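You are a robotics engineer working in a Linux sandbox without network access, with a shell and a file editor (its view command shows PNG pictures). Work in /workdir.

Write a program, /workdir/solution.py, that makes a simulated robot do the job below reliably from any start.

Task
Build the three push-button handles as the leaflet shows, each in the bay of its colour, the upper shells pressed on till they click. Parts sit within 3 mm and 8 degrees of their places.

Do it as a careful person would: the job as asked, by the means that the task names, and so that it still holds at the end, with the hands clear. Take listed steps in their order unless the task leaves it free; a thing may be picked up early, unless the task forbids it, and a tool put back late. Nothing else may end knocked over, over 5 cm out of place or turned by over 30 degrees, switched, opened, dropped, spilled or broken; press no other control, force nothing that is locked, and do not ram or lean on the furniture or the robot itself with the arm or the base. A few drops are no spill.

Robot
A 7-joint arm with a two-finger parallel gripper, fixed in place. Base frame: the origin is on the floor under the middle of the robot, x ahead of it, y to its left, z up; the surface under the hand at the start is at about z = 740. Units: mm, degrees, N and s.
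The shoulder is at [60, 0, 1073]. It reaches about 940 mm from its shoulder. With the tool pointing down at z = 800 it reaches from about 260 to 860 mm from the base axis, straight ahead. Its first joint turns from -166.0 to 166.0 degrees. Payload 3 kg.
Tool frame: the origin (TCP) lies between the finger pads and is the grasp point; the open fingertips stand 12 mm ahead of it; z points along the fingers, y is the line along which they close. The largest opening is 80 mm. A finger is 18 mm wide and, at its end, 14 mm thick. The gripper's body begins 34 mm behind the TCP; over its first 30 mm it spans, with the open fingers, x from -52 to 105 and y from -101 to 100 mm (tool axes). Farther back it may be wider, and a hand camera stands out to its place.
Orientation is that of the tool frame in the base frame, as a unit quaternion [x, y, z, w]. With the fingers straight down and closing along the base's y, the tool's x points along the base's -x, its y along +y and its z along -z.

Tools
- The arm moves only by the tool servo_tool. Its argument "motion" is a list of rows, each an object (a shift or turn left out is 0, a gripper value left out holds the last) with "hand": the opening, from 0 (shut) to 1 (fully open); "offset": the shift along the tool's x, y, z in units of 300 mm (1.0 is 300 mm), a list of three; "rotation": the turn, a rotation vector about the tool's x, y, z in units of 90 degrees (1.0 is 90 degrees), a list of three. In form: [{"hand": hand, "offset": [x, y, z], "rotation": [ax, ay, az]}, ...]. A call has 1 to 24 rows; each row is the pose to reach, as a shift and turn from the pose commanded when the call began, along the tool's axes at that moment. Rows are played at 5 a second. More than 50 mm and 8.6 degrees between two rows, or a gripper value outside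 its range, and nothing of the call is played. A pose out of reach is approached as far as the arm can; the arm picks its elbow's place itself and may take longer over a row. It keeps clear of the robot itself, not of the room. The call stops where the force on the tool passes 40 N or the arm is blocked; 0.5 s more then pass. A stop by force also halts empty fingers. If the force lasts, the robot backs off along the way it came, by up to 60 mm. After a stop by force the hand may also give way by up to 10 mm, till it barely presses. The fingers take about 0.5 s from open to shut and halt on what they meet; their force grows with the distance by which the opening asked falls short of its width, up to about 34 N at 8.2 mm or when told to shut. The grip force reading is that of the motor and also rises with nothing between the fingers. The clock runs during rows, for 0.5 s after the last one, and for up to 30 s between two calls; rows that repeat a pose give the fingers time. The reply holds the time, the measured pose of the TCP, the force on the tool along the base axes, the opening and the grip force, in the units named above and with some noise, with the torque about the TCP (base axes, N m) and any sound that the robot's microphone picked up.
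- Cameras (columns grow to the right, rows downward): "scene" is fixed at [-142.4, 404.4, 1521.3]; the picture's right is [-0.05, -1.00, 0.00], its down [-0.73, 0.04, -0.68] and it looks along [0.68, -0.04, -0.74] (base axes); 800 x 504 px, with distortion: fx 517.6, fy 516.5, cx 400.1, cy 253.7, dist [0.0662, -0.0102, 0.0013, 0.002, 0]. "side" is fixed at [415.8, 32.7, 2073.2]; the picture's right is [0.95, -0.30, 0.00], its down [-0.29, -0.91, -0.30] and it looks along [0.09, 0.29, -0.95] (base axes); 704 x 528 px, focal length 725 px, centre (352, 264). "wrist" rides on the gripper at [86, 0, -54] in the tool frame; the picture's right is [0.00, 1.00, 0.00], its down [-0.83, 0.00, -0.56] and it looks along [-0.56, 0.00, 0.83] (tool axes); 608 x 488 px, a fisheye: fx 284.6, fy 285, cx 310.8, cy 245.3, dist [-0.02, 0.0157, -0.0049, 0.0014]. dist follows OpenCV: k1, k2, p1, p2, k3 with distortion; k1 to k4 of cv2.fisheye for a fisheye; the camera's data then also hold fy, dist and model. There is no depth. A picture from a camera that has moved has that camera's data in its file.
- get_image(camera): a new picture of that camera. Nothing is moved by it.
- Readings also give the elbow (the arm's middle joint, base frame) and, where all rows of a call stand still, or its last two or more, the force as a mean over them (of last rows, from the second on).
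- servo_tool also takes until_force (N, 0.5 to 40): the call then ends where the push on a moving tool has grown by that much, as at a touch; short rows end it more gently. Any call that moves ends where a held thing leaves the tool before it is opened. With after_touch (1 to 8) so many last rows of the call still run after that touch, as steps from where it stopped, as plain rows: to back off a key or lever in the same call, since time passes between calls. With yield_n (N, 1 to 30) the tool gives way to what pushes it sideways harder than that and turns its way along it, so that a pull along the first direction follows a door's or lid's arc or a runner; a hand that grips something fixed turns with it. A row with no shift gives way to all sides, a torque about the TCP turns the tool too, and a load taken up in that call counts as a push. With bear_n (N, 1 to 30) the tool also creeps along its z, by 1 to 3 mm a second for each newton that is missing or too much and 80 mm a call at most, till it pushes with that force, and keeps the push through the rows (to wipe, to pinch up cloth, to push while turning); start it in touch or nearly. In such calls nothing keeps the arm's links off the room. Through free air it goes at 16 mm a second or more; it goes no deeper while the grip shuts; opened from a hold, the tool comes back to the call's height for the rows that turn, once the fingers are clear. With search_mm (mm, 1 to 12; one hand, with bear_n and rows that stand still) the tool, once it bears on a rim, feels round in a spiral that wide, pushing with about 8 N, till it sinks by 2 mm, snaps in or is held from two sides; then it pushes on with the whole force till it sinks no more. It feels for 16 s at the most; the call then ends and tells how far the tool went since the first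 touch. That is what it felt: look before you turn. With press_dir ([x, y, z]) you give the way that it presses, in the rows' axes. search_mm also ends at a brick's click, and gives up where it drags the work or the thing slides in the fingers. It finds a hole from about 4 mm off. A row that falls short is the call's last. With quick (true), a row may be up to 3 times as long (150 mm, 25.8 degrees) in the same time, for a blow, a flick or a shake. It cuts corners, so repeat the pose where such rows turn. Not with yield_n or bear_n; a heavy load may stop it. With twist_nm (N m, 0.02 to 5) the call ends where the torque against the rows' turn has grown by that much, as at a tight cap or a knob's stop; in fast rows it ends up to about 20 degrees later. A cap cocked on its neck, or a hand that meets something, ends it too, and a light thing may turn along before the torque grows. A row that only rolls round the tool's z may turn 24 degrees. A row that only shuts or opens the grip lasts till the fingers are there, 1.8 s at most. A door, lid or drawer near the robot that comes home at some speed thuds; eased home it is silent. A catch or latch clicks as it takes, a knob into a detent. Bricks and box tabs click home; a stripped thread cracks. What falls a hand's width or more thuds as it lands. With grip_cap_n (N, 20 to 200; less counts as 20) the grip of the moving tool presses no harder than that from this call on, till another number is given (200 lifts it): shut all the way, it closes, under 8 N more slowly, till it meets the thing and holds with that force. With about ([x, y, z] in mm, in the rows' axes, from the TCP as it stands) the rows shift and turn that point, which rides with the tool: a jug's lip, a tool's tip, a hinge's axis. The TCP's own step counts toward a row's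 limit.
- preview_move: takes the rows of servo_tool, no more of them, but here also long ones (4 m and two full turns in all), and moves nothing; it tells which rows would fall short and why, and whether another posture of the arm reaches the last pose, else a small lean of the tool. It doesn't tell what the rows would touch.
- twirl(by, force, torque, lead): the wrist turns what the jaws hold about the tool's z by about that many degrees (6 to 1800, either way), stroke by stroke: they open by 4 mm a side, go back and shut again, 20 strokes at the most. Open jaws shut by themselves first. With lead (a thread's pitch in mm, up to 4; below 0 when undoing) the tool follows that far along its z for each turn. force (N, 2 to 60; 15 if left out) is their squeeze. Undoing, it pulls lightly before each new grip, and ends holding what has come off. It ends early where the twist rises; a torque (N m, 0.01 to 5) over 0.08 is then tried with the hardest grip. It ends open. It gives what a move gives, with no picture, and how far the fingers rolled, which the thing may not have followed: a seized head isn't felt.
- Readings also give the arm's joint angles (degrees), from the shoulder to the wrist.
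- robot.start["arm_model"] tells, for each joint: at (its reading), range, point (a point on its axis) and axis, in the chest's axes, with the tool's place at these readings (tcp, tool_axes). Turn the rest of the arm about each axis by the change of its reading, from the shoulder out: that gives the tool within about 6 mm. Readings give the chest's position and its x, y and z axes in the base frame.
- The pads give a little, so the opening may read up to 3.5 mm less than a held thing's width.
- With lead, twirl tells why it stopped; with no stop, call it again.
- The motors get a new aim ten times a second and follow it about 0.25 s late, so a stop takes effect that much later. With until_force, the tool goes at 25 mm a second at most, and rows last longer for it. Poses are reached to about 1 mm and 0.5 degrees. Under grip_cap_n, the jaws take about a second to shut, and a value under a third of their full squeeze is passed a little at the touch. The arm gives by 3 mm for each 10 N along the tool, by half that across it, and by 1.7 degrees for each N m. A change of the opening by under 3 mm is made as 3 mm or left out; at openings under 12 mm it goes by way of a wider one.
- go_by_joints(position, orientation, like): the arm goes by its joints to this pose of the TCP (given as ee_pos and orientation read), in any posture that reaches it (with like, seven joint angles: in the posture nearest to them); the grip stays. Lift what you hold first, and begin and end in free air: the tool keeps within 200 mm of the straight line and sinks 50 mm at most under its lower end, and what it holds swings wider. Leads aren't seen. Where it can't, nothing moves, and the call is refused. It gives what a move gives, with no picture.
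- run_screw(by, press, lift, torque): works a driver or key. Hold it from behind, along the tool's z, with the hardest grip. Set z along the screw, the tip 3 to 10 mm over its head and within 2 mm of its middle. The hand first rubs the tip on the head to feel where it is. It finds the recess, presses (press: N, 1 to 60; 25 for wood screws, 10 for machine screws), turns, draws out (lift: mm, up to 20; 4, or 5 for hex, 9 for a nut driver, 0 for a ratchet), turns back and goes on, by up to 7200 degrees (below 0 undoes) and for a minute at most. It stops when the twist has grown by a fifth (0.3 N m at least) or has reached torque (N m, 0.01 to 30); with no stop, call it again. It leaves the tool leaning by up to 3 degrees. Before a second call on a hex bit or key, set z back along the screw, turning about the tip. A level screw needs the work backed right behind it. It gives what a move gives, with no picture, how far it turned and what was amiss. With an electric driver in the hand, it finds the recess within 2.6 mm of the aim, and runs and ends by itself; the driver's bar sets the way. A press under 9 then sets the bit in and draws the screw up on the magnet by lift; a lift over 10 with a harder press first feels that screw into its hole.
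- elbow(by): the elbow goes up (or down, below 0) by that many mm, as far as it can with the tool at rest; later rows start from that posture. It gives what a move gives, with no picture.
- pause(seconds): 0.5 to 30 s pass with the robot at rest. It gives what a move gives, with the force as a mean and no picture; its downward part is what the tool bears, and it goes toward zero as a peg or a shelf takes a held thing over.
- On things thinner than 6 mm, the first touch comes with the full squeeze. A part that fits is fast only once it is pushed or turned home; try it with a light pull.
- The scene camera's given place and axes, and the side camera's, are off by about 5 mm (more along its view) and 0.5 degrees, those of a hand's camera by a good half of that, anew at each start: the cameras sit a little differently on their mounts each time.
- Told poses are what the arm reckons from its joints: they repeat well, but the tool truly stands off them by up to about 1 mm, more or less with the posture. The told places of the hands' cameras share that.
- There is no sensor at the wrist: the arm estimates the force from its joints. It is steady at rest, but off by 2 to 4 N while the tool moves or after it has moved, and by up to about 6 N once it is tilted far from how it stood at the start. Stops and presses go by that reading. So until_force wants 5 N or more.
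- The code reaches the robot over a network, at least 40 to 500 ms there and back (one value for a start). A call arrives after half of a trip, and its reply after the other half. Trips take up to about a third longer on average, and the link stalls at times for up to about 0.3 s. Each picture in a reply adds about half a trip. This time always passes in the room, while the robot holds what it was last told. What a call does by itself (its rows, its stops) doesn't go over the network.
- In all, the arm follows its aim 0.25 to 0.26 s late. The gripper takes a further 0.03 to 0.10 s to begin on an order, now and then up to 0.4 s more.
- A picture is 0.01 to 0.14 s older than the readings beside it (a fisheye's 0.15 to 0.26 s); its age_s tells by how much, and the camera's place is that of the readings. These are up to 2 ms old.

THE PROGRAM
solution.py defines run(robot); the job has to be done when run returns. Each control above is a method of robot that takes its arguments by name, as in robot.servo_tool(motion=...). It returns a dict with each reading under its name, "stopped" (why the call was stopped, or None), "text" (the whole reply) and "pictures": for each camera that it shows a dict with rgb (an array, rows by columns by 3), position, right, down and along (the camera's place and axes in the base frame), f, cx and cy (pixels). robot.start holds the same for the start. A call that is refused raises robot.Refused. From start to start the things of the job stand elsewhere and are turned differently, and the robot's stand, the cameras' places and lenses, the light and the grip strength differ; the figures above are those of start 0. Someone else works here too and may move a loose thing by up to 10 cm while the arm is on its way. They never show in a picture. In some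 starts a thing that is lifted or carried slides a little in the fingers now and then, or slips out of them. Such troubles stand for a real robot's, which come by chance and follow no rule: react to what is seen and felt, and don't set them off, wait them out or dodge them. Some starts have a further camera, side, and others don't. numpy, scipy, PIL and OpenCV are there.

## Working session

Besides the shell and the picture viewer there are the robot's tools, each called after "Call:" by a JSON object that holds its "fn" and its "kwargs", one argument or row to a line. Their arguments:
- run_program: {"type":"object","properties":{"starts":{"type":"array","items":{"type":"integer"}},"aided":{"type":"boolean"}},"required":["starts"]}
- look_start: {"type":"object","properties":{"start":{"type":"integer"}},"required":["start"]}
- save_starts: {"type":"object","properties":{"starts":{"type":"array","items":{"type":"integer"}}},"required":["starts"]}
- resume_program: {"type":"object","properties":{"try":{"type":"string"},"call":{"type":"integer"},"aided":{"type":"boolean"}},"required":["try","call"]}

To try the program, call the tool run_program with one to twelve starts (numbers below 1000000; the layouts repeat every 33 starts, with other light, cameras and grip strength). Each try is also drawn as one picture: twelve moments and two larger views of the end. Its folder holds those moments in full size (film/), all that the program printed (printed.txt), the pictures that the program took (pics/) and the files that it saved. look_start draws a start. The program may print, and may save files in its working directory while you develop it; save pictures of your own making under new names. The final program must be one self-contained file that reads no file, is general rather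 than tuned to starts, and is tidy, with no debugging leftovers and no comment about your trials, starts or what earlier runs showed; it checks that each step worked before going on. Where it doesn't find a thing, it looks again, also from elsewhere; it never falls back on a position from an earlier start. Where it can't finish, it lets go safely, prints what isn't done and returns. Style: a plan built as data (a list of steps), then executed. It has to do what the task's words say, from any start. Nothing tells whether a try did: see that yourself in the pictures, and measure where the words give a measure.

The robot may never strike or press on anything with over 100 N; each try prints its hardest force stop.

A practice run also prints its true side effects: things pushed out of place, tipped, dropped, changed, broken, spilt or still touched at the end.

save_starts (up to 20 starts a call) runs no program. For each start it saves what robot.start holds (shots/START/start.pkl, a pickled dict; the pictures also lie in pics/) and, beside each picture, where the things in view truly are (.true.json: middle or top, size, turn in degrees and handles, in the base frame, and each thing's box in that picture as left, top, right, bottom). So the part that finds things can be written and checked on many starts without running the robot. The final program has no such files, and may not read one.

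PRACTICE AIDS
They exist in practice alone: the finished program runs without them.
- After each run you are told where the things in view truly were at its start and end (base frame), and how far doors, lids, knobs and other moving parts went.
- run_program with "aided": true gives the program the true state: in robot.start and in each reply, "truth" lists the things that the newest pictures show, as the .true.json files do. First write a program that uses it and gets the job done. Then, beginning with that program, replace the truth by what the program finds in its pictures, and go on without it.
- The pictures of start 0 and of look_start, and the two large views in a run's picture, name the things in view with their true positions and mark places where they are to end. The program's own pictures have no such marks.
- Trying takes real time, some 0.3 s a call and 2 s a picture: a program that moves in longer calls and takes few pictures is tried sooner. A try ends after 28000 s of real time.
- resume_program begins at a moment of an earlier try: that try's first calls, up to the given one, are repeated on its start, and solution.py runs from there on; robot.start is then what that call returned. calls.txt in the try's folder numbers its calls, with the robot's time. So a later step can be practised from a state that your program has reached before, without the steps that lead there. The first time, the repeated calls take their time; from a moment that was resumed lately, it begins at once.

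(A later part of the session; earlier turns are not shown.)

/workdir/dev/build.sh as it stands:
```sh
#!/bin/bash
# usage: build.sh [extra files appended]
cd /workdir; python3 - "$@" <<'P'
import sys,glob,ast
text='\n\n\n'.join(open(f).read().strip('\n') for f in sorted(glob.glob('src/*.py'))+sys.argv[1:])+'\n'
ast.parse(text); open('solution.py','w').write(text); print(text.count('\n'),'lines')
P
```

```bash
cd /workdir && cp solution.py solution_024.py && cp -r src src_024 && cat dev/trace.py dev/near.sh src/i_arm.py
```

```text
# ---- development tracing
import pickle, time as _time, traceback
_LOG=[]; _f=open('trace.txt','w'); _N=[0]; _ROBOT=[None]
np.set_printoptions(precision=2,suppress=True,linewidth=200)
def _say(*a): print('[%d]'%_N[0],*a,file=_f,flush=True)
def _p(T,J=None):
    if J is not None: T=inv(J)@T
    return '%s yaw %.1f tilt %.1f'%(T[:3,3],heading(T[:3,0]),np.degrees(np.arccos(np.clip(T[2,2],-1,1))))
class _Spy:
    def __init__(s,r): s.r=r; s.start=r.start; s.Refused=r.Refused
    def __getattr__(s,name):
        def call(**k):
            try: out=getattr(s.r,name)(**k)
            except s.Refused as e:
                _say('REFUSED',name,e); _LOG.append((name,k,str(e))); raise
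            _N[0]+=1
            lite={q:v for q,v in out.items() if q!='pictures'}
            if out.get('pictures'):
                lite['pictures']={c:{q:v for q,v in p.items() if q!='rgb'} for c,p in out['pictures'].items()}
                for c,p in out['pictures'].items(): p['call']=_N[0]
            _LOG.append((name,k,lite))
            odd=[l[:60] for l in out.get('text','').split('\n') if l and l.split(':')[0] not in ('time_s','ee_pos','orientation','wrist_force','mean force','moment','finger_gap','gripper_force','joint angles','elbow','chest position','chest axes','stopped','stops so far') and not l.startswith(('joints allow','stopped','truth','hardest'))]
            if name!='get_image' and (out.get('stopped') or odd): _say('   ',name,'stop:',str(out.get('stopped')).split(';')[0].replace('the force on the tool changed by as much as was asked','touch')[:70],odd,'z %.1f'%(out['ee_pos'][2]-(_B[0].scout.jig[2,3] if _B[0].scout.jig is not None else 0)),'F',out['wrist_force'],'gap',out['finger_gap'])
            return out
        return call
_vi=View.__init__
def _view_init(s,picture,*a,**k): _vi(s,picture,*a,**k); s.call=picture.get('call',0)
View.__init__=_view_init
_EV=[]
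def _wrap(owner,name,show,before=None):
    old=owner[name] if isinstance(owner,dict) else getattr(owner,name)
    def new(*a,**k):
        t=_time.process_time(); pre=before(*a,**k) if before else None
        out=old(*a,**k); text=show(out,pre,*a,**k)
        if text is not None: _say(name,text,'(%.1fs)'%(_time.process_time()-t))
        return out
    if isinstance(owner,dict): owner[name]=new
    else: setattr(owner,name,new)
_B=[None]
def _state():
    sc=_B[0].scout
    return dict(leaflet=sc.leaflet,jig=sc.jig,mount=_B[0].arm.mount,cast=_B[0].arm.cast,boards=[(BOARDS.index(b),T) for b,T in sc.boards],parts=[(p.kind.name,p.colour,p.pose,p.bay) for p in sc.parts])
def _ev(kind,**k): _EV.append(dict(_state(),event=kind,call=_N[0],**k))
def _s_ident(o,pre,kinds,colour,evidence,point,levels,radius,seeds=(),*a,**k):
    _ev('identify',kinds=[q.name for q in kinds],colour=colour,views=[e.view.call for e in evidence],point=point,levels=levels,radius=radius,seeds=seeds,found=(o.kind.name,o.pose))
    return '%s %s %s mid %s r %.0f e %.2f/%.2f p %.2f %s views %s'%('CLEAR' if o.clear else 'fair' if o.fair else 'POOR',colour,o.kind.name,apply(o.pose,o.kind.shape.middle).round(1),o.rating,o.edges,o.latest,o.paint,_p(o.pose).split(']')[1],[e.view.call for e in evidence])
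_wrap(globals(),'identify',_s_ident)
def _s_grasp(g,pre,arm,relief,part,seat):
    _ev('grasp',part=(part.kind.name,part.colour,part.pose),seat=seat,at=arm.at)
    return None if 0 else 'NONE' if g is None else '%s direct %s firm %s w %.0f open %.0f lean %.0f roll %.0f yaw %.0f tip %s'%(part.kind.name,g.direct,g.firm,g.width,g.opening,lean(g.tool),np.degrees(np.arcsin(g.tool[2,1])),heading(g.tool[:3,0]),apply(g.hold,(0,0,TIP)))
_wrap(globals(),'choose_grasp',_s_grasp)
_wrap(Scout,'register',lambda o,pre,s,v,held=():'%s yaw %.2f'%(apply(inv(s.jig)@o@s.jig,(0,0,0)),heading(o[:3,0])) if held else None)
_wrap(Builder,'sink',lambda o,pre,s,goal,stages:'%s %s off %s calls %d'%(s.part.kind.name,o,s.scout.jig[:3,:3].T@(s.arm.at-goal)[:3,3],_N[0]-pre),lambda *a:_N[0])
def _s_measure(o,pre,s,part,views,*a,**k):
    bay=part.bay; o=max(o,key=lambda f:f[1])
    _ev('measure',part=(part.kind.name,part.colour,pre),bay=bay,views=[v.call for v in views],found=o)
    return '%s %s off %s agree %s'%(part.kind.name,bay,_p(o[0],s.jig@shift(0,BAY_Y[bay],0)@part.kind.seat),np.array(o[1:]))
_wrap(Scout,'measure',_s_measure,lambda s,part,*a,**k:part.pose)
def _s_hold(o,pre,s,view,*a,**k):
    _ev('hold',part=s.part.kind.name,before=pre,after=s.hold,views=[view.call])
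    D=inv(s.hold)@pre
    return '%s %s moved %s rot %s agree %.2f gap %.1f'%(s.part.kind.name,o,apply(inv(s.hold),s.part.kind.shape.middle)-apply(inv(pre),s.part.kind.shape.middle),np.degrees(rotvec(D)),agreement([view.within(view.tool)],s.part.kind.shape,inv(s.hold)),s.arm.gap)
_wrap(Builder,'see_hold',_s_hold,lambda s,*a,**k:s.hold)
_wrap(Builder,'slide',lambda o,pre,s,part,tool,move,behind:'%s behind %s lean %.0f by %s went %s'%(part.kind.name,behind,lean(tool),move,part.middle-pre),lambda s,part,*a:part.middle)
_wrap(Builder,'take',lambda o,pre,s,part,g:'gap %.1f'%s.arm.gap)
_wrap(Builder,'let_go',lambda o,pre,s:'%s at %s F %s'%(o.kind.name,_p(o.pose,s.scout.jig),s.arm.reading['wrist_force']))
_wrap(Scout,'lose',lambda o,pre,s,part,point:'%s at %s'%(part.kind.name,point))
_wrap(Scout,'feel_height',lambda o,pre,s:'%.2f'%(s.jig[2,3]-pre),lambda s:s.jig[2,3])
_wrap(Scout,'find_jig',lambda o,pre,s:_p(s.jig))
_wrap(Scout,'search',lambda o,pre,s,*a,**k:'known %d missing %s'%(len(s.parts),[(c,q.name) for c in COLOURS+(None,) for q in s.missing(c)]))
_bi=Builder.__init__
def _binit(s,r): _bi(s,r); _B[0]=s
Builder.__init__=_binit
def _step(name,action):
    def go(*a):
        _say('=====',name,'t=%.0f'%_B[0].arm.reading['time_s'])
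        try: return action(*a)
        except (Stuck,ValueError) as e:
            _say('STUCK',e if isinstance(e,Stuck) else traceback.format_exc()); _N.append(1)
            if len(_N)>16: raise RuntimeError('too many')
            raise
    return go
PLAN=[(n,_step(n,a),g) for n,a,g in PLAN]
_run=run
def run(robot):
    try: _run(_Spy(robot))
    except Exception: _say(traceback.format_exc()); raise
    finally:
        _say('end t=%.0f cpu %.0f'%(_B[0].arm.reading['time_s'],_time.process_time()))
        pickle.dump(({k:v for k,v in robot.start.items() if k!='pictures'},_LOG,_EV),open('trace.pkl','wb'))
#!/bin/bash
# near misses of a batch
cd /workdir/runs
grep -n "STUCK\|\] slide \|REFUSED\|thud\|see_hold .* False\|sink .* \(False\|calls [6-9]\|calls [1-9][0-9]\)\|Traceback\|passed\|blocked" $1_*/trace.txt | sed 's/trace.txt://' | cut -c1-170

# ---------------------------------------------------------------- moving


class Stuck(Exception):
    """A step could not be done this time."""


class NoWay(Stuck):
    """The hand has no free way to a pose."""


class Arm:
    """Moves of the tool, all given as poses in the base frame."""

    def __init__(self, robot):
        self.robot = robot
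        self.kinematics = Kinematics(robot.start)
        self.reading, self.aim = robot.start, tool_pose(robot.start)
        self.tool_from_camera = inv(View(robot.start["pictures"]["wrist"]).told) @ self.aim
        self.mount, self.cast = None, (0, 0)  # how the hand's camera sits, and its colour cast
        self.clicks = []  # where the hand was whenever a click was heard

    @property
    def at(self):
        return tool_pose(self.reading)

    @property
    def gap(self):
        return min(self.reading["finger_gap"], 80.0)

    def note(self, reading, aim):
        """Take in the reply to a move toward a pose; tells whether the move ran to its end."""
        self.reading = reading
        if any(sound in str(reading.get("heard")) for sound in ("snap", "click")):
            self.clicks.append(self.at[:3, 3])
        self.aim = self.at if reading["stopped"] or apart(aim, self.at)[0] > 15 else aim
        return not reading["stopped"]

    def line(self, goal, step=30.0, gap=None, **options):
        """Go straight to a pose; tells whether the move ran to its end."""
        while True:
            change = inv(self.aim) @ goal
            offset, rotation = change[:3, 3], np.degrees(rotvec(change))
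            n = max(1, math.ceil(np.linalg.norm(offset) / step), math.ceil(np.linalg.norm(rotation) / 6))
            shares = np.arange(1, min(n, 24) + 1) / n
            rows = [{"offset": (offset * k / 300).tolist(), "rotation": (rotation * k / 90).tolist()} for k in shares]
            if gap is not None:
                rows[0]["hand"] = gap / 80
            aim = self.aim @ twist(np.r_[offset, np.radians(rotation)] * shares[-1])
            ended = self.note(self.robot.servo_tool(motion=rows, **options), aim)
            if n <= 24 or not ended or self.aim is not aim:
                return ended

    def set_gap(self, *gaps):
        """Move the fingers through these openings in turn."""
        self.note(self.robot.servo_tool(motion=[{"hand": min(1.0, gap / 80)} for gap in gaps]), self.aim)

    def rise(self, height):
        return self.line(shift(0, 0, height) @ self.aim, 12)

    def bear(self, move, force):
        """Bear down with a force for a moment, and keep it up through a level move."""
        offset, down = move @ self.aim[:3, :3], (-self.aim[2, :3]).tolist()
        rows = [{"offset": (offset * share / 300).tolist()} for share in np.linspace(-0.3, 1, 24).clip(0)]
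        self.reading = self.robot.servo_tool(motion=rows, bear_n=force, press_dir=down)
        self.aim = self.at

    def feel_round(self, width):
        """Bear down lightly and feel round in a spiral till the held part sinks."""
        down = -self.aim[2, :3]
        self.note(self.robot.servo_tool(motion=[{}, {}], bear_n=8, search_mm=width, press_dir=down.tolist()), self.aim)
        self.aim = self.at

    def picture(self):
        self.note(self.robot.pause(seconds=0.5), self.aim)
        return View(self.robot.get_image(camera="wrist")["pictures"]["wrist"], self)

    def links_clear(self, relief, postures, margin):
        """Whether the wrist and the forearm keep off everything in each posture."""
        points, axes, _ = self.kinematics.chain(postures)
        balls = [(points[:, 4] - back * axes[:, 4] + aside * axes[:, 5])[:, None] + radius * BALL
                 for back, aside, radius in FOREARM]
        return relief.above(np.concatenate(balls, 1), 12).min(1) >= margin

    def reaches(self, relief, tools):
        """Which tool poses the arm can take with its links clear."""
        if not len(tools):
            return np.zeros(0, bool)
        postures, fine = self.kinematics.solve(tools)
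        return fine & self.links_clear(relief, postures, 14)

    def way_is_free(self, relief, postures, points):
        """Whether a move by the joints through these postures keeps clear, or no less so than its ends are."""
        legs = [np.linspace(a, b, 8 + int(np.abs(b - a).max() * 25)) for a, b in zip(postures, postures[1:])]
        tools = [self.kinematics.chain(leg)[2] for leg in legs]
        for way in (T[:, :3, 3] for T in tools):
            strays = np.linalg.norm(way - np.linspace(way[0], way[-1], len(way)), axis=1).max()
            if strays > 185 or way[:, 2].min() < way[[0, -1], 2].min() - 42:
                return False
        moved = spread(np.concatenate(tools), points)
        for radius, height in ((4, 4), (12, 12)):
            slack = relief.above(moved, radius).min(1)
            if slack.min() < height <= slack[[0, -1]].min():
                return False
        return relief.above(moved, 1).min() > 1 and self.links_clear(relief, np.vstack(legs), 4).all()

    def route(self, relief, goal, rise, detour):
        """The stops on a way to a pose, with their postures; None if one is out of reach.

        rise: how far the hand goes straight up first and straight down last, where it can;
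        detour: go by way of the room over the middle of the bench, with the hand upright.
        """
        ends = np.array([self.at, goal])
        raised = shift(0, 0, rise) @ ends
        stops = list(np.where(self.kinematics.solve(raised)[1][:, None, None], raised, ends))
        if detour:
            middle = apply(relief.frame, (-130, 0, 130 + rise))
            places = [np.r_[0.35 * T[:2, 3] + 0.65 * middle[:2], middle[2]] for T in ends]
            stops[1:1] = [pose(place, (align(T[:3, 2], -Z) @ T)[:3, :3]) for place, T in zip(places, ends)]
        postures, fine = self.kinematics.solve(stops)
        if apart(stops[0], self.at)[0] < 1:
            postures[0] = np.radians(self.reading["joint angles"])
        return (stops, postures) if fine[1:].all() else None

    def travel(self, relief, goal, load=None):
        """Go to a pose through free air, over everything between; load: points of what the fingers hold."""
        points = np.vstack([finger_points(self.gap)[::3], BODY_SKIN] + ([] if load is None else [load]))
        for detour, rise in ((False, 0), (False, 25), (False, 60), (True, 0), (False, 120), (True, 25), (True, 70)):
            route = self.route(relief, goal, rise, detour)
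            if route and self.way_is_free(relief, route[1], points):
                try:
                    return self.follow(*route, goal)
                except self.robot.Refused:
                    pass
        raise NoWay("no free way for the hand")

    def follow(self, stops, postures, goal):
        if apart(stops[0], self.at)[0] > 1 and not self.line(stops[0]):
            raise Stuck("the hand met something on its way up")
        for stop, posture in zip(stops[1:], postures[1:]):
            reading = self.robot.go_by_joints(position=stop[:3, 3].tolist(), like=np.degrees(posture).tolist(),
                                              orientation=Rotation.from_matrix(stop[:3, :3]).as_quat().tolist())
            if not self.note(reading, stop):
                raise Stuck("the hand met something on its way")
        if apart(stops[-1], goal)[0] > 1 and not self.line(goal):
            raise Stuck("the hand met something on its way down")
```

```bash
cd /workdir && for s in 1022 1023; do echo $s; awk '{d=$2-p; p=$2; printf "%s:%s(%.1f) ", $1, substr($4,1,2), d}' runs/024_start$s/calls.txt | tail -c 3300; echo; done
```

```text
1022
6:se(1.8) 377:se(1.3) 378:se(2.5) 379:se(1.9) 380:se(1.7) 381:pa(1.4) 382:ge(0.3) 383:go(2.1) 384:pa(1.4) 385:ge(0.4) 386:go(5.7) 387:pa(1.3) 388:ge(0.4) 389:se(1.8) 390:go(2.2) 391:pa(1.4) 392:ge(0.3) 393:se(4.0) 394:se(1.5) 395:se(1.7) 396:se(2.3) 397:se(1.7) 398:go(2.0) 399:pa(1.3) 400:ge(0.4) 401:se(1.7) 402:se(1.1) 403:se(2.3) 404:se(1.6) 405:se(1.5) 406:pa(1.3) 407:ge(0.4) 408:go(2.1) 409:pa(1.4) 410:ge(0.4) 411:go(6.6) 412:pa(1.4) 413:ge(0.4) 414:se(1.4) 415:se(1.4) 416:go(3.8) 417:se(1.2) 418:pa(1.4) 419:ge(0.4) 420:se(3.2) 421:se(1.6) 422:se(1.6) 423:se(2.1) 424:se(1.4) 425:go(2.6) 426:pa(1.3) 427:ge(0.4) 428:se(1.7) 429:se(1.0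) 430:se(2.3) 431:se(1.7) 432:se(1.5) 433:pa(1.4) 434:ge(0.3) 435:go(2.1) 436:pa(1.4) 437:ge(0.3) 438:go(6.1) 439:pa(1.4) 440:ge(0.3) 441:se(1.4) 442:go(3.0) 443:go(4.4) 444:go(2.8) 445:pa(1.4) 446:ge(0.4) 447:se(3.7) 448:se(1.5) 449:se(1.7) 450:se(1.7) 451:se(1.7) 452:go(2.8) 453:pa(1.4) 454:ge(0.3) 455:se(1.8) 456:se(1.1) 457:se(2.3) 458:se(1.6) 459:se(1.7) 460:pa(1.4) 461:ge(0.3) 462:go(2.2) 463:pa(1.3) 464:ge(0.4) 465:go(3.5) 466:pa(1.4) 467:ge(0.3) 468:go(2.9) 469:pa(1.4) 470:ge(0.3) 471:go(2.9) 472:pa(1.4) 473:ge(0.4) 474:go(2.0) 475:pa(1.4) 476:ge(0.3) 477:go(3.0) 478:pa(1.3) 479:ge(0.4) 480:go(2.0) 481:pa(1.4) 482:ge(0.3) 483:go(4.6) 484:pa(1.4) 485:ge(0.4) 486:se(1.5) 487:go(2.2) 488:pa(1.3) 489:ge(0.4) 490:se(2.3) 491:se(1.4) 492:se(1.7) 493:se(1.8) 494:se(1.7) 495:se(1.7) 496:go(3.5) 497:se(1.3) 498:se(1.8) 499:se(2.7) 500:se(1.6) 501:se(1.7) 502:go(2.0) 503:pa(1.4) 504:ge(0.4) 505:se(1.8) 506:go(1.7) 507:pa(1.3) 508:ge(0.4) 509:se(2.3) 510:se(1.5) 511:se(1.7) 512:se(2.0) 513:se(1.5) 514:go(6.2) 515:pa(1.4) 516:ge(0.4) 517:se(1.8) 518:se(1.1) 519:se(3.3) 520:se(6.2) 521:se(1.5) 522:se(1.4) 523:pa(1.4) 524:ge(0.3) 525:go(2.1) 526:pa(1.4) 527:ge(0.5) 528:go(2.4) 529:se(1.5) 530:se(1.5) 531:se(1.2) 532:se(4.1) 533:se(1.6) 534:go(3.0) 535:pa(1.4) 536:ge(0.4) 537:se(1.5) 538:go(1.9) 539:pa(1.4) 540:ge(0.3) 541:se(2.8) 542:go(4.7) 543:se(1.1) 544:pa(1.3) 545:ge(0.4) 546:go(2.0) 547:pa(1.4) 548:ge(0.3) 549:go(1.9) 550:pa(1.4) 551:ge(0.3) 552:go(2.5) 553:pa(1.4) 554:ge(0.3) 555:go(4.2) 556:pa(1.4) 557:ge(0.4) 558:se(1.4) 559:go(1.4) 560:pa(1.3) 561:ge(0.4) 562:se(2.4) 563:se(1.5) 564:se(1.6) 565:se(1.9) 566:se(1.4) 567:se(1.3) 568:go(6.2) 569:se(1.1) 570:pa(1.4) 571:ge(0.4) 572:se(1.8) 573:se(1.1) 574:se(3.0) 575:se(17.5) 576:se(1.2) 577:se(1.3) 578:se(11.6) 579:se(1.5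) 580:se(1.4) 581:pa(1.4) 582:ge(0.4) 583:go(1.8) 584:pa(1.4) 585:ge(0.5) 586:go(2.2) 587:se(1.5) 588:se(1.4) 589:se(1.3) 590:se(3.7) 591:se(1.5) 592:go(3.1) 593:pa(1.3) 594:ge(0.4) 595:se(1.6) 596:go(3.8) 597:pa(1.4) 598:ge(0.4) 599:se(2.3) 600:se(1.5) 601:se(1.6) 602:se(2.4) 603:se(1.7) 604:go(2.3) 605:pa(1.4) 606:ge(0.3) 607:se(1.8) 608:se(1.1) 609:se(3.3) 610:se(1.0) 611:se(1.6) 612:se(1.9) 613:se(1.6) 614:pa(1.4) 615:ge(0.4) 616:go(2.1) 617:pa(1.4) 618:ge(0.4) 619:go(2.5) 620:se(1.5) 621:se(1.5) 622:se(1.2) 623:se(4.0) 624:se(1.4) 625:go(1.9) 626:pa(1.4) 627:ge(0.4) 628:go(2.1) 629:pa(1.3) 630:ge(0.4) 631:go(2.7) 632:pa(1.4) 633:ge(0.3) 634:go(2.2) 635:pa(1.4) 636:ge(0.3) 637:go(2.6) 638:pa(1.4) 639:ge(0.4) 640:go(2.0) 641:pa(1.4) 642:ge(0.4) 643:go(3.5) 644:pa(1.3) 645:ge(0.4) 646:go(3.0) 647:pa(1.4) 648:ge(0.3) 649:se(3.3) 650:se(1.5) 
1023
55:se(1.3) 456:pa(1.1) 457:ge(0.1) 458:go(1.8) 459:pa(1.1) 460:ge(0.2) 461:go(5.3) 462:pa(1.1) 463:ge(0.1) 464:se(1.0) 465:go(3.0) 466:pa(1.2) 467:ge(0.1) 468:se(3.4) 469:se(1.4) 470:se(1.4) 471:se(1.7) 472:se(1.4) 473:go(2.7) 474:pa(1.1) 475:ge(0.3) 476:se(1.4) 477:se(0.8) 478:se(2.0) 479:se(1.4) 480:se(1.3) 481:pa(1.1) 482:ge(0.1) 483:go(1.8) 484:pa(1.1) 485:ge(0.2) 486:go(3.6) 487:pa(1.1) 488:ge(0.2) 489:go(2.1) 490:pa(1.1) 491:ge(0.1) 492:go(1.6) 493:pa(1.1) 494:ge(0.1) 495:go(1.4) 496:pa(1.1) 497:ge(0.2) 498:go(1.5) 499:pa(1.2) 500:ge(0.1) 501:go(2.7) 502:pa(1.1) 503:ge(0.1) 504:go(2.1) 505:pa(1.1) 506:ge(0.1) 507:go(1.5) 508:pa(1.1) 509:ge(0.1) 510:go(1.4) 511:pa(1.1) 512:ge(0.1) 513:go(1.4) 514:pa(1.1) 515:ge(0.2) 516:go(2.4) 517:pa(1.1) 518:ge(0.1) 519:go(1.4) 520:pa(1.2) 521:ge(0.1) 522:go(1.4) 523:pa(1.2) 524:ge(0.1) 525:go(2.0) 526:pa(1.2) 527:ge(0.1) 528:go(1.6) 529:pa(1.1) 530:ge(0.1) 531:go(5.1) 532:pa(1.1) 533:ge(0.1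) 534:go(2.0) 535:pa(1.2) 536:ge(0.1) 537:go(2.1) 538:pa(1.1) 539:ge(0.1) 540:go(32.4) 541:pa(1.2) 542:ge(0.1) 543:go(2.0) 544:pa(1.1) 545:ge(0.1) 546:se(3.5) 547:go(3.5) 548:pa(1.1) 549:ge(0.1) 550:se(1.0) 551:go(1.5) 552:pa(1.1) 553:ge(0.1) 554:se(3.6) 555:se(1.2) 556:se(1.5) 557:se(2.3) 558:se(1.4) 559:go(2.4) 560:pa(1.1) 561:ge(0.2) 562:se(2.1) 563:se(0.8) 564:se(2.3) 565:se(1.5) 566:se(1.4) 567:pa(1.1) 568:ge(0.2) 569:go(1.8) 570:pa(1.1) 571:ge(0.2) 572:go(2.8) 573:pa(1.2) 574:ge(0.1) 575:go(2.6) 576:pa(1.1) 577:ge(0.1) 578:go(2.5) 579:pa(1.2) 580:ge(0.1) 581:go(1.7) 582:pa(1.2) 583:ge(0.1) 584:go(2.4) 585:pa(1.1) 586:ge(0.1) 587:go(1.8) 588:pa(1.1) 589:ge(0.1) 590:go(3.7) 591:pa(1.1) 592:ge(0.1) 593:se(1.2) 594:go(2.3) 595:pa(1.1) 596:ge(0.2) 597:se(2.7) 598:se(1.2) 599:se(1.4) 600:se(2.1) 601:se(1.6) 602:go(3.5) 603:pa(1.1) 604:ge(0.1) 605:se(2.1) 606:se(0.9) 607:se(2.8) 608:se(5.9) 609:se(2.3) 610:se(1.2) 611:pa(1.1) 612:ge(0.1) 613:go(1.9) 614:pa(1.1) 615:ge(0.1) 616:go(2.1) 617:se(1.2) 618:se(1.2) 619:se(1.1) 620:se(3.9) 621:se(1.2) 622:go(3.5) 623:pa(1.1) 624:ge(0.1) 625:se(1.2) 626:go(1.5) 627:pa(1.1) 628:ge(0.1) 629:se(2.3) 630:se(1.2) 631:se(1.4) 632:se(2.2) 633:se(1.4) 634:se(1.0) 635:go(3.3) 636:se(0.9) 637:pa(1.2) 638:ge(0.2) 639:se(1.4) 640:se(0.8) 641:se(3.0) 642:se(0.8) 643:se(1.5) 644:se(1.4) 645:se(1.2) 646:pa(1.1) 647:ge(0.1) 648:go(2.0) 649:pa(1.1) 650:ge(0.1) 651:go(2.2) 652:se(1.2) 653:se(1.3) 654:se(1.0) 655:se(4.2) 656:se(1.3) 657:go(3.8) 658:pa(1.1) 659:ge(0.1) 660:se(1.2) 661:go(3.3) 662:pa(1.2) 663:ge(0.1) 664:se(1.9) 665:se(1.3) 666:se(1.4) 667:se(2.0) 668:se(1.4) 669:se(1.1) 670:go(3.3) 671:se(0.8) 672:se(1.6) 673:se(2.2) 674:se(1.6) 675:se(1.3) 676:go(1.8) 677:pa(1.1) 678:ge(0.1) 679:se(1.5) 680:go(1.3) 681:pa(1.2) 682:ge(0.1) 683:se(1.9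) 684:se(1.3) 685:se(1.4) 686:se(2.1) 687:se(1.3) 688:se(0.9) 689:go(5.7) 690:se(0.8) 691:pa(1.1) 692:ge(0.1) 693:se(1.5) 694:se(1.0) 695:se(3.0) 696:se(7.1) 697:se(1.7) 698:se(1.4) 699:pa(1.1) 700:ge(0.1) 701:go(1.9) 702:pa(1.1) 703:ge(0.1) 704:go(2.1) 705:se(1.3) 706:se(1.2) 707:se(1.0) 708:se(4.2) 709:se(1.2) 710:go(1.8) 711:pa(1.2) 712:ge(0.1) 713:go(1.6) 714:pa(1.1) 715:ge(0.1) 716:go(2.3) 717:pa(1.1) 718:ge(0.2) 719:go(1.6) 720:pa(1.1) 721:ge(0.2) 722:go(2.2) 723:pa(1.1) 724:ge(0.1) 725:go(1.6) 726:pa(1.1) 727:ge(0.1) 728:se(2.9) 729:se(1.2) 
```

```bash
cd /workdir && dev/build.sh dev/trace.py
```

```text
2468 lines
```

Call:
{"fn": "run_program", "kwargs": {
  "starts": [1022,1023]
}}

```text
start 1022: the program ran to its end; ended at 1056 s after 621 calls; force stops 0; side effects: none; picture: runs/025_start1022/film.png
truly, at the start (base frame, mm): red lower shell middle [675.0, 171.0, 756.0], turned 166.0 degrees; metal shaft socket middle [608.0, -327.0, 752.0], turned 16.0 degrees; white catch middle [501.0, -47.0, 749.0], turned -97.0 degrees; black push button middle [809.0, -102.0, 750.0], turned 115.0 degrees; yellow lower shell middle [563.0, 154.0, 756.0], turned -101.0 degrees; metal shaft socket middle [706.0, 29.0, 753.0], turned 58.0 degrees; white catch middle [875.0, -291.0, 749.0], turned -41.0 degrees; black push button middle [756.0, -25.0, 750.0], turned -90.0 degrees; teal lower shell middle [577.0, 221.0, 756.0], turned -102.0 degrees; metal shaft socket middle [670.0, -289.0, 757.0], turned -44.0 degrees; white catch middle [724.0, -69.0, 749.0], turned -104.0 degrees; black push button middle [715.0, -382.0, 750.0], turned -173.0 degrees; red upper shell middle [752.0, 279.0, 753.0], turned 80.0 degrees; yellow upper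 shell middle [458.0, 60.0, 749.0], turned 72.0 degrees; teal upper shell middle [785.0, 25.0, 749.0], turned -90.0 degrees; button board middle [647.0, -239.0, 749.0], turned -105.0 degrees
truly, at the end (base frame, mm): red lower shell middle [644.0, 37.0, 755.0], turned -90.0 degrees; metal shaft socket middle [620.0, -87.0, 763.0], turned -90.0 degrees; black push button middle [652.0, -25.0, 772.0], turned 118.0 degrees; yellow lower shell middle [644.0, -25.0, 755.0], turned -90.0 degrees; metal shaft socket middle [619.0, -26.0, 763.0], turned -90.0 degrees; white catch middle [650.0, -87.0, 760.0], turned -90.0 degrees; black push button middle [653.0, 37.0, 772.0], turned -83.0 degrees; teal lower shell middle [644.0, -87.0, 755.0], turned -90.0 degrees; metal shaft socket middle [620.0, 37.0, 763.0], turned -90.0 degrees; white catch middle [649.0, -26.0, 760.0], turned -90.0 degrees; black push button middle [653.0, -87.0, 772.0], turned -85.0 degrees; red upper shell middle [640.0, 37.0, 769.0], turned -90.0 degrees; yellow upper shell middle [640.0, -25.0, 769.0], turned -90.0 degrees; teal upper shell middle [640.0, -87.0, 769.0], turned -90.0 degrees; button board middle [647.0, -239.0, 749.0], turned -105.0 degrees; handle leaflet middle [934.0, -25.0, 873.0], turned -90.0 degrees
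the red handle is done
the yellow handle is done
the teal handle is done

start 1023: the program ran to its end; ended at 1217 s after 790 calls; force stops 0; side effects: none; picture: runs/025_start1023/film.png
truly, at the start (base frame, mm): red lower shell middle [454.0, 350.0, 747.0], turned 175.0 degrees; metal shaft socket middle [473.0, 581.0, 754.0], turned -99.0 degrees; white catch middle [550.0, 578.0, 749.0], turned 93.0 degrees; black push button middle [569.0, 248.0, 750.0], turned -113.0 degrees; yellow lower shell middle [350.0, 384.0, 747.0], turned 137.0 degrees; metal shaft socket middle [630.0, 174.0, 748.0], turned 5.0 degrees; white catch middle [782.0, 217.0, 749.0], turned 107.0 degrees; black push button middle [697.0, 489.0, 750.0], turned 101.0 degrees; teal lower shell middle [264.0, 642.0, 756.0], turned 118.0 degrees; metal shaft socket middle [801.0, 366.0, 748.0], turned -150.0 degrees; white catch middle [634.0, 504.0, 749.0], turned 52.0 degrees; black push button middle [498.0, 478.0, 758.0], turned -4.0 degrees; red upper shell middle [385.0, 631.0, 758.0], turned -137.0 degrees; yellow upper shell middle [216.0, 477.0, 749.0], turned -131.0 degrees; teal upper shell middle [520.0, 652.0, 753.0], turned 133.0 degrees; button board middle [665.0, 325.0, 749.0], turned -45.0 degrees
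truly, at the end (base frame, mm): red lower shell middle [464.0, 517.0, 755.0], turned -45.0 degrees; metal shaft socket middle [536.0, 412.0, 763.0], turned -45.0 degrees; white catch middle [513.0, 477.0, 760.0], turned -45.0 degrees; black push button middle [558.0, 435.0, 772.0], turned -58.0 degrees; yellow lower shell middle [508.0, 473.0, 755.0], turned -45.0 degrees; metal shaft socket middle [448.0, 500.0, 763.0], turned -47.0 degrees; white catch middle [557.0, 433.0, 760.0], turned -45.0 degrees; black push button middle [515.0, 478.0, 772.0], turned 101.0 degrees; teal lower shell middle [552.0, 429.0, 755.0], turned -45.0 degrees; metal shaft socket middle [491.0, 455.0, 763.0], turned -46.0 degrees; white catch middle [469.0, 521.0, 760.0], turned -45.0 degrees; black push button middle [471.0, 523.0, 772.0], turned -169.0 degrees; red upper shell middle [462.0, 514.0, 769.0], turned -45.0 degrees; yellow upper shell middle [506.0, 470.0, 769.0], turned -45.0 degrees; teal upper shell middle [550.0, 426.0, 769.0], turned -45.0 degrees; button board middle [665.0, 325.0, 749.0], turned -45.0 degrees
put on and press the teal upper shell: the part is not where it was expected
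the red handle is done
the yellow handle is done
the teal handle is done
```

```bash
cd /workdir && ls runs/024_start1022/pics | wc -l; ls runs/024_start1022/pics | tail -40 | tr '\n' ' '; echo; cat runs/024_start1022/printed.txt; f=$(ls runs/024_start1022/pics/*.json | tail -1); cat $f; ls runs/024_start1022/film; dev/near.sh 025
```

```text
264
603_wrist.json 603_wrist.png 606_wrist.json 606_wrist.png 609_wrist.json 609_wrist.png 614_wrist.json 614_wrist.png 624_wrist.json 624_wrist.png 636_wrist.json 636_wrist.png 639_wrist.json 639_wrist.png 648_wrist.json 648_wrist.png 652_wrist.json 652_wrist.png 660_wrist.json 660_wrist.png 670_wrist.json 670_wrist.png 673_wrist.json 673_wrist.png 682_wrist.json 682_wrist.png 685_wrist.json 685_wrist.png 688_wrist.json 688_wrist.png 691_wrist.json 691_wrist.png 694_wrist.json 694_wrist.png 697_wrist.json 697_wrist.png 700_wrist.json 700_wrist.png 703_wrist.json 703_wrist.png 
put on and press the yellow upper shell: the part is not where it was expected
the red handle is done
the yellow handle is done
the teal handle is done
{"position": [673.8, -144.9, 856.0], "right": [-0.8649, -0.5019, 0.0002], "down": [-0.4154, 0.716, 0.5611], "along": [-0.2817, 0.4852, -0.8277], "f": 284.6, "cx": 310.8, "cy": 245.3, "fy": 285.0, "dist": [-0.02, 0.0157, -0.0049, 0.0014], "model": "fisheye", "age_s": 0.21}00_0s.png
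01_37s.png
02_72s.png
03_109s.png
04_196s.png
05_273s.png
06_378s.png
07_531s.png
08_733s.png
09_857s.png
10_1012s.png
11_1126s.png
025_start1023/266:[703] STUCK the part is not where it was expected
```

```bash
cd /workdir && cat src/l_scout.py
```

```text
# ---------------------------------------------------------------- looking round the bench


def looking(yaw, pitch, slant, distance):
    """The tool pose whose camera sees the origin from a distance, along a line slanted from the vertical."""
    axes = turn(Z, yaw) @ turn(Y, -pitch) @ DOWN
    sight = apply(turn(Z, yaw) @ turn(Y, -slant), -Z)
    return pose(-distance * sight - apply(axes, CAMERA)) @ axes


CLOSE_LOOKS = np.array([looking(yaw, pitch, slant, distance)
                        for yaw in range(0, 360, 30) for distance in (110, 140, 190)
                        for pitch, slant in ((0, 0), (0, 20), (0, 38), (20, 20), (20, 45), (-20, 0), (32, 50))])
TURNED_LOOKS = [looking(yaw, pitch, slant, 170) for yaw, pitch, slant in (
    (-80, -15, 10), (-80, 20, 42), (0, 20, 42), (80, 20, 42), (80, -15, 10), (165, 0, 30))]
HIDES = {"lower": (), "socket": ("lower",), "catch": ("lower",), "button": ("lower", "catch"),
         "upper": ("lower", "socket", "catch", "button")}
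SURVEY = [(x, y, -PLATE) for k, x in enumerate((-270, -120, 20)) for y in (300, 150, 0, -150, -290)[::(-1) ** k]]


class Scout:
    """Finds the jig, the boards and the parts, and keeps track of them."""

    def __init__(self, arm):
        self.arm = arm
        self.jig = self.leaflet = self.ground = None
        self.boards, self.parts, self.misleading = [], [], []

    def set_jig(self, T):
        self.jig = pose(T[:3, 3]) @ turn(Z, heading(T[:3, 0]))
        furniture = [apply(self.jig, piece) for piece in FURNITURE] + JIG.placed(self.jig)
        furniture += [piece for shape, T in self.boards for piece in shape.placed(T)]
        leaflet = (self.jig @ shift(135, 0, -PLATE), tent(450)) if self.leaflet is None else (self.leaflet, tent(215))
        furniture += [apply(T, ends.reshape(-1, 3)) for T, ends in (leaflet, (self.jig @ OTHER_LEAFLET, tent(215)))]
        self.ground = Relief(self.jig).plus(furniture)

    def relief(self, *without):
        return self.ground.plus(piece for part in self.parts if part not in without for piece in part.pieces)

    def blanket(self):
        """The relief with room left for parts that may lie anywhere."""
        return self.relief().plus([apply(self.jig, box(*TABLE, (-PLATE, 26)))])

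    def look(self, relief, tools):
        """A picture from the first of these poses that the hand can get to; None if there is none."""
        for tool in tools:
            if self.arm.reaches(relief, tool[None])[0]:
                try:
                    self.arm.travel(relief, tool)
                    return self.arm.picture()
                except NoWay:
                    pass
        return None

    def look_at(self, point, eyes=(), near=None):
        """A close picture of a point from another side than these eyes; near: a pose to keep the hand like."""
        relief, tools, near = self.blanket(), pose(point) @ CLOSE_LOOKS, self.arm.at if near is None else near
        sights = spread(tools, CAMERA[None])[:, 0] - point
        score = room(self.arm, relief, tools, self.arm.gap, self.arm.gap) - np.linalg.norm(sights, axis=1) / 60
        score += 0.3 * likeness(tools, near) + 2 * unit(sights)[:, 2] * (len(eyes) < 2)
        for eye in eyes:
            score += 3 * ramp(np.linalg.norm(unit(sights) - unit(eye - point), axis=1), 0, 0.65)
        view = self.look(relief, [tools[k] for k in np.argsort(-score)[:12] if np.isfinite(score[k])])
        if view is None:
            raise NoWay("no place to look from")
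        return view

    def jig_sightings(self):
        """Rough poses of the jig from the fixed cameras, from the hand's camera and from new pictures."""
        robot = self.arm.robot
        for fresh in (False, True):
            for camera in sorted(robot.start["pictures"]):
                picture = (robot.get_image(camera=camera) if fresh else robot.start)["pictures"][camera]
                score, T = spot_jig_in(View(picture))
                if score > 0.55:
                    yield T
            for angle in (40, 0, 80, -40):
                tool = turn(Z, angle) @ shift(400, 0, TABLE_LEVEL + 340) @ DOWN
                if fresh and self.arm.line(tool):
                    score, T = spot_jig_in(self.arm.picture())
                    if score > 0.55:
                        yield T

    def find_jig(self):
        """Find the jig, and learn from it how the hand's camera sits and which colour cast it has."""
        self.arm.mount, self.arm.cast = None, (0, 0)
        for rough in self.jig_sightings():
            self.set_jig(rough)
            view = self.look(self.blanket(), [self.jig @ looking(yaw, 0, 20, 230) for yaw in (0, 60, -60)])
            score, T = spot_jig_in(view) if view else (0, None)
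            if score < 0.55:
                continue
            self.set_jig(adjust([view], JIG, T, (10, 8, 6, 4, 3, 2), (30, 30, 1), (0.1, 0.1, 10), slack=0.01)[0])
            relief = self.blanket()
            views = [view] + [v for v in (self.look(relief, [self.jig @ tool]) for tool in TURNED_LOOKS) if v]
            mount, T = calibrate(views, self.jig)
            if len(views) > 3 and agreement(views, JIG, T) > 0.45:
                self.set_jig(T)
                plate = apply(T, grid(np.arange(-36, 57, 4), np.arange(-92, 93, 4)).reshape(-1, 3))
                self.arm.mount = mount
                self.arm.cast = np.median(np.vstack([v.tint(v.project(plate)) for v in views]), 0)
                return
        raise Stuck("the jig is not to be seen")

    def pictures_of(self, places, height):
        relief, views = self.blanket(), []
        for place in places:
            ways = ((0, 0, 0), (0, 15, 8), (40, 0, 15), (-40, 0, 15), (0, 20, 25), (0, 20, 40))
            views.append(self.look(relief, [self.jig @ pose(place) @ looking(*way, height) for way in ways]))
        return [view for view in views if view]

    def survey(self):
        """Look over the whole bench and note the boards and all loose parts anew."""
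        views = self.pictures_of(SURVEY, 175)
        self.boards, self.leaflet = find_boards(views, self.jig), find_leaflet(views, self.jig)
        self.set_jig(self.jig)
        self.parts = [part for part in self.parts if part.bay]
        for y in BAY_Y.values():
            views += self.look_round(apply(self.jig, (0, y, 10)), count=1)
        self.search(views)

    def feel_height(self):
        """Touch a bare place of the jig's plate, and correct the camera's height by what is felt."""
        arm, relief = self.arm, self.relief()
        spots = self.jig @ [shift(0, y, TIP) @ turn(Z, yaw) @ DOWN for y in (0, 31, -31, 62, -62) for yaw in (0, 180)]
        arm.set_gap(0, 0)
        for tool in spots[relief.clears(spots, finger_points(0), 2, -0.1) & relief.clears(spots, BODY_SKIN, 4, 4)]:
            view = self.look(relief, [shift(0, 0, 36) @ tool])
            if view:
                tool = self.register(view) @ tool
                touched = (not arm.line(shift(0, 0, 5) @ tool, 6, until_force=8)
                           or not arm.line(shift(0, 0, -7) @ tool, 1, until_force=6))
                error = arm.at[2, 3] - tool[2, 3]
                arm.rise(40)
                if touched and abs(error) < 4:
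                    arm.mount = pose(error * view.pose[2, :3]) @ arm.mount
                    self.boards = [(shape, shift(0, 0, error) @ T) for shape, T in self.boards]
                    self.leaflet = shift(0, 0, error) @ self.leaflet
                    self.set_jig(shift(0, 0, error) @ self.jig)
                    for part in self.parts:
                        part.pose = shift(0, 0, error) @ part.pose
                    return

    def missing(self, colour):
        """The shells of a colour, or the small parts if colour is None, that are not all accounted for."""
        known = [part.kind for part in self.parts if part.colour == colour]
        return [kind for kind in (SHELLS if colour else INNARDS) if known.count(kind) < (1 if colour else 3)]

    def complete(self):
        return not any(self.missing(colour) for colour in COLOURS + (None,))

    def search(self, views, centre=None, radius=np.inf):
        """Find the missing parts in these views, with a closer look where they leave doubt."""
        evidence = [Evidence(view, self, self.parts) for view in views]

        def note(sighting):
            self.parts.append(Part(sighting.kind, sighting.colour, sighting.true_pose))
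            for e in evidence:
                e.explain(self.parts[-1])

        for colour in COLOURS + (None,):
            tried, doubtful = [], []
            while self.missing(colour) and len(tried) < (4 if colour else 18 if centre is None else 6):
                places = [p for _, p in peaks(evidence, self.ground, colour, tried)
                          if centre is None or np.linalg.norm(p - centre) < radius]
                if not places:
                    break
                tried.append(places[0])
                near = best_views(evidence, places[0], 4)
                if near:
                    kinds = self.missing(colour) if colour else INNARDS
                    sighting = identify(kinds, colour, near, places[0], self.levels(places[0]), 11)
                    if sighting.clear and all(np.linalg.norm(p - places[0]) > 20 for p in self.misleading):
                        note(sighting)
                    else:
                        doubtful.append(sighting)
            reserve = []
            for sighting in sorted(doubtful, key=lambda s: -s.promise)[:8 if centre is None else 3]:
                closer = self.look_round(sighting.middle) if self.missing(colour) and self.is_new(sighting) else []
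                if closer:
                    kinds = self.missing(colour) if colour else INNARDS
                    sighting = self.sight(kinds, colour, closer, sighting.middle, 10)
                    if sighting.fair and sighting.edges > 0.52:
                        note(sighting)
                    elif sighting.fair:
                        reserve.append(sighting)
            for sighting in sorted(reserve, key=lambda s: -s.promise):
                if sighting.kind in self.missing(colour) and self.is_new(sighting):
                    note(sighting)

    def is_new(self, sighting):
        return all(np.linalg.norm(part.middle - sighting.middle) > 9 for part in self.parts)

    def look_round(self, point, views=(), count=2):
        """These views of a point, made up to a number with close ones from other sides as far as there are any."""
        views = list(views)
        try:
            while len(views) < count:
                views.append(self.look_at(point, [view.eye for view in views]))
        except NoWay:
            pass
        return views

    def levels(self, point, part=None):
        """The heights at which a part near a point may rest, the floors of the seated lower shells included."""
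        levels = levels_near(self.relief(*(other for other in self.parts if other is part or not other.bay)), point)
        for lower in (self.seated(KINDS["lower"], bay) for bay in COLOURS):
            if lower and lower.kind.shape.distance(apply(inv(lower.pose), point[None]) * (1, 1, 0) + 12 * Z)[0] < 0:
                return [lower.pose[2, 3] + z for z in (4, 10, 15, 21)]
        return levels

    def sight(self, kinds, colour, views, point, radius, part=None):
        """What some close views show near a point; part: the one that is expected there."""
        others = [other for other in self.parts if other is not part]
        evidence = [Evidence(view, self, others) for view in views]
        return identify(kinds, colour, evidence, point, self.levels(point, part), radius, [part.pose] if part else ())

    def confirm(self, part, views, radius=8):
        """Correct a loose part's pose from close views; if it is not there, look for it and raise Stuck."""
        sighting = self.sight([part.kind], part.colour, views, part.middle, radius, part)
        if not sighting.fair or differs(part.kind, sighting.true_pose, part.pose, 6, 25):
            wider = self.sight([part.kind], part.colour, views, part.middle, radius + 20, part)
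            if wider.clear and wider.fair and wider.rating > 1.1 * sighting.rating:
                sighting = wider
        if not sighting.fair:
            self.misleading.append(part.middle)
            self.lose(part, part.middle)
            raise Stuck("the part is not where it was expected")
        part.pose = sighting.true_pose

    def lose(self, part, point):
        """Forget where a part was and look for it: round a point, then in the bays, then everywhere."""
        self.parts = [other for other in self.parts if other is not part]
        x, y, _ = apply(inv(self.jig), point)
        around = [(np.clip(x + dx, -330, 90), np.clip(y + dy, -340, 320), -PLATE)
                  for dx, dy in ((-70, -65), (-70, 65), (40, 65), (40, -65))]
        self.search(self.pictures_of(around, 165), point, 170)
        for middle in (apply(self.jig, (0, y, 12)) for y in BAY_Y.values()):
            if not self.complete() and np.linalg.norm(middle - point) < 130:
                self.search(self.look_round(middle), middle, 55)
        if not self.complete():
            self.survey()

    def register(self, view, held=()):
        """The shift and turn by which the jig is seen to stand off its place from this posture of the arm."""
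        blockers = [(part.kind.shape, part.pose) for part in self.parts
                    if np.linalg.norm(part.middle - self.jig[:3, 3]) < 170]
        T = adjust([view], JIG, self.jig, (5, 4, 3, 2, 2), 1.5, 0.2, blockers + list(held), 0.01)[0]
        return T @ inv(self.jig)

    def seated(self, kind, bay):
        return next((part for part in self.parts if part.kind is kind and part.bay == bay), None)

    def seat(self, kind, bay):
        """The pose that a part has in its bay, going by the parts that are there already."""
        lower, catch = self.seated(KINDS["lower"], bay), self.seated(KINDS["catch"], bay)
        T = self.jig @ shift(0, BAY_Y[bay], 0)
        if lower and kind.name != "lower":
            T = pose((lower.pose - T)[:3, 3] * (0.6, 0.6, 0)) @ T
        T = T @ kind.seat
        if catch and kind.name == "button":
            T = pose((catch.pose - T)[:3, 3] * (0.8, 0.8, 0)) @ T
        return T

    def lead_in(self, kind, bay):
        """A shift from a part's seat that it keeps on its way down, and the height at which it gives it up.

        So the catch's nose passes the socket's end, and the upper shell's hole goes over the button.
        """
        button = self.seated(KINDS["button"], bay)
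        if kind.name == "catch":
            return [(2.2 * self.jig[:3, 0], 13.0)]
        if kind.name == "upper" and button:
            return [((button.middle - apply(self.seat(kind, bay), (12, 0, 0))) * (0.8, 0.8, 0), 3.5)]
        return []

    def measure(self, part, views):
        """Likely poses of a part that should sit in its bay, each with how well the views bear it out."""
        shape = part.kind.shape
        blockers = [(JIG, self.jig)] + [
            (other.kind.shape.screen if other.kind.name == "lower" else other.kind.shape, other.pose)
            for other in self.parts if other.bay and other is not part]
        fits = [adjust(views, shape, shift(0, 0, z) @ part.pose, reaches, mm, degrees, blockers, 0.2)[0] for z in (0, 2)
                for reaches, mm, degrees in (((5, 4, 3, 2, 2), 2, 4), ((3, 3, 2, 2, 2), 1, 1.5))]
        return [(T, agreement(views, shape, T, blockers)) for T in fits]

    def sits(self, part, views):
        """Whether the views show a part in its seat; if so, its pose is corrected by them."""
        kind = part.kind
        fits = self.measure(part, [view.within(self.register(view)) for view in views])
        seat = self.jig @ shift(0, BAY_Y[part.bay], 0) @ kind.seat
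        proud, enough = 2.0 if kind.name == "upper" else 0.0, max(0.39, max(seen for _, seen in fits) - 0.04)
        for T, seen in sorted(fits, key=lambda fit: -fit[1]):
            off = apply(T, kind.shape.middle) - apply(seat, kind.shape.middle)
            in_place = np.linalg.norm(off[:2]) < 2.8 and -2.8 < off[2] < 2.5 + proud
            if in_place and mismatch(kind, T, seat)[1] < 6.5 and seen >= enough:
                part.pose = pose(off * (1, 1, 0)) @ seat
                return True
        return False

    def proves_seated(self, part, views):
        """Whether a part shows in its seat in these views or in further pairs of them, which are added to the list."""
        for count in (len(views), len(views) + 2, len(views) + 4):
            views[:] = self.look_round(part.middle, views, count)
            if self.sits(part, views[-2:]):
                return True
        return False

    def inspect(self, bay, views=()):
        """Check from two sides the parts that show in a bay; one that doesn't sit right counts as loose again."""
        parts = [part for part in (self.seated(kind, bay) for kind in reversed(KINDS.values())) if part]
        hidden = {name for part in parts for name in HIDES[part.kind.name]}
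        parts = [part for part in parts if part.kind.name not in hidden]
        views = self.look_round(np.mean([part.middle for part in parts], 0), views) if parts else []
        for part in parts:
            if not self.proves_seated(part, views):
                part.bay = None
                self.confirm(part, views[-3:])
                raise Stuck(f"the {part.kind.name} does not sit right")
```

```bash
cd /workdir && cat > solution.py <<'E'
def run(robot):
    print(robot.start["text"])
E
```

```text
(no output)
```

Call:
{"fn": "resume_program", "kwargs": {
  "try": "024_start1022",
  "call": 541
}}

```text
start 1022: the program ran to its end; ended at 926 s after 0 calls; force stops 1, the hardest at 40 N; side effects: none; picture: runs/026_start1022/film.png
truly, at the start (base frame, mm): red lower shell middle [675.0, 171.0, 756.0], turned 166.0 degrees; metal shaft socket middle [608.0, -327.0, 752.0], turned 16.0 degrees; white catch middle [501.0, -47.0, 749.0], turned -97.0 degrees; black push button middle [809.0, -102.0, 750.0], turned 115.0 degrees; yellow lower shell middle [563.0, 154.0, 756.0], turned -101.0 degrees; metal shaft socket middle [706.0, 29.0, 753.0], turned 58.0 degrees; white catch middle [875.0, -291.0, 749.0], turned -41.0 degrees; black push button middle [756.0, -25.0, 750.0], turned -90.0 degrees; teal lower shell middle [577.0, 221.0, 756.0], turned -102.0 degrees; metal shaft socket middle [670.0, -289.0, 757.0], turned -44.0 degrees; white catch middle [724.0, -69.0, 749.0], turned -104.0 degrees; black push button middle [715.0, -382.0, 750.0], turned -173.0 degrees; red upper shell middle [752.0, 279.0, 753.0], turned 80.0 degrees; yellow upper shell middle [458.0, 60.0, 749.0], turned 72.0 degrees; teal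 upper shell middle [785.0, 25.0, 749.0], turned -90.0 degrees; button board middle [647.0, -239.0, 749.0], turned -105.0 degrees
truly, at the end (base frame, mm): red lower shell middle [644.0, 37.0, 755.0], turned -90.0 degrees; metal shaft socket middle [619.0, -87.0, 763.0], turned -89.0 degrees; black push button middle [652.0, -25.0, 772.0], turned 121.0 degrees; yellow lower shell middle [644.0, -25.0, 755.0], turned -90.0 degrees; metal shaft socket middle [619.0, -25.0, 763.0], turned -91.0 degrees; white catch middle [650.0, -86.0, 760.0], turned -90.0 degrees; black push button middle [652.0, 36.0, 772.0], turned -85.0 degrees; teal lower shell middle [644.0, -87.0, 755.0], turned -90.0 degrees; metal shaft socket middle [619.0, 36.0, 763.0], turned -90.0 degrees; white catch middle [649.0, -25.0, 760.0], turned -90.0 degrees; black push button middle [652.0, -87.0, 772.0], turned -84.0 degrees; red upper shell middle [640.0, 37.0, 769.0], turned -89.0 degrees; yellow upper shell middle [419.0, 150.0, 749.0], turned 74.0 degrees; teal upper shell middle [785.0, 25.0, 749.0], turned -90.0 degrees; shell board middle [631.0, 211.0, 744.0], turned -101.0 degrees; silver top cap middle [585.0, 365.0, 763.0], turned -90.0 degrees
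time_s: 925.6
ee_pos: [458.6, 59.8, 806.8]
orientation: [0.988, -0.155, -0.001, 0.0]
wrist_force: [-0.3, -0.4, 1.3]
moment: [-0.01, -0.03, -0.02]
finger_gap: 44.0
gripper_force: 0.1
joint angles: [11.1, 11.3, -2.1, 154.7, 1.8, 14.2, -155.0]
elbow: [201.0, 24.0, 1367.2]
joints allow a turn about the tool's z of: [320.0, -100.0]
chest position: [-0.1, -0.1, 1072.7]
chest axes: [[1.0, 0.0, 0.0], [0.0, 1.0, 0.0], [0.0, 0.0, 1.0]]
stops so far: 1, the hardest at 40 N
```

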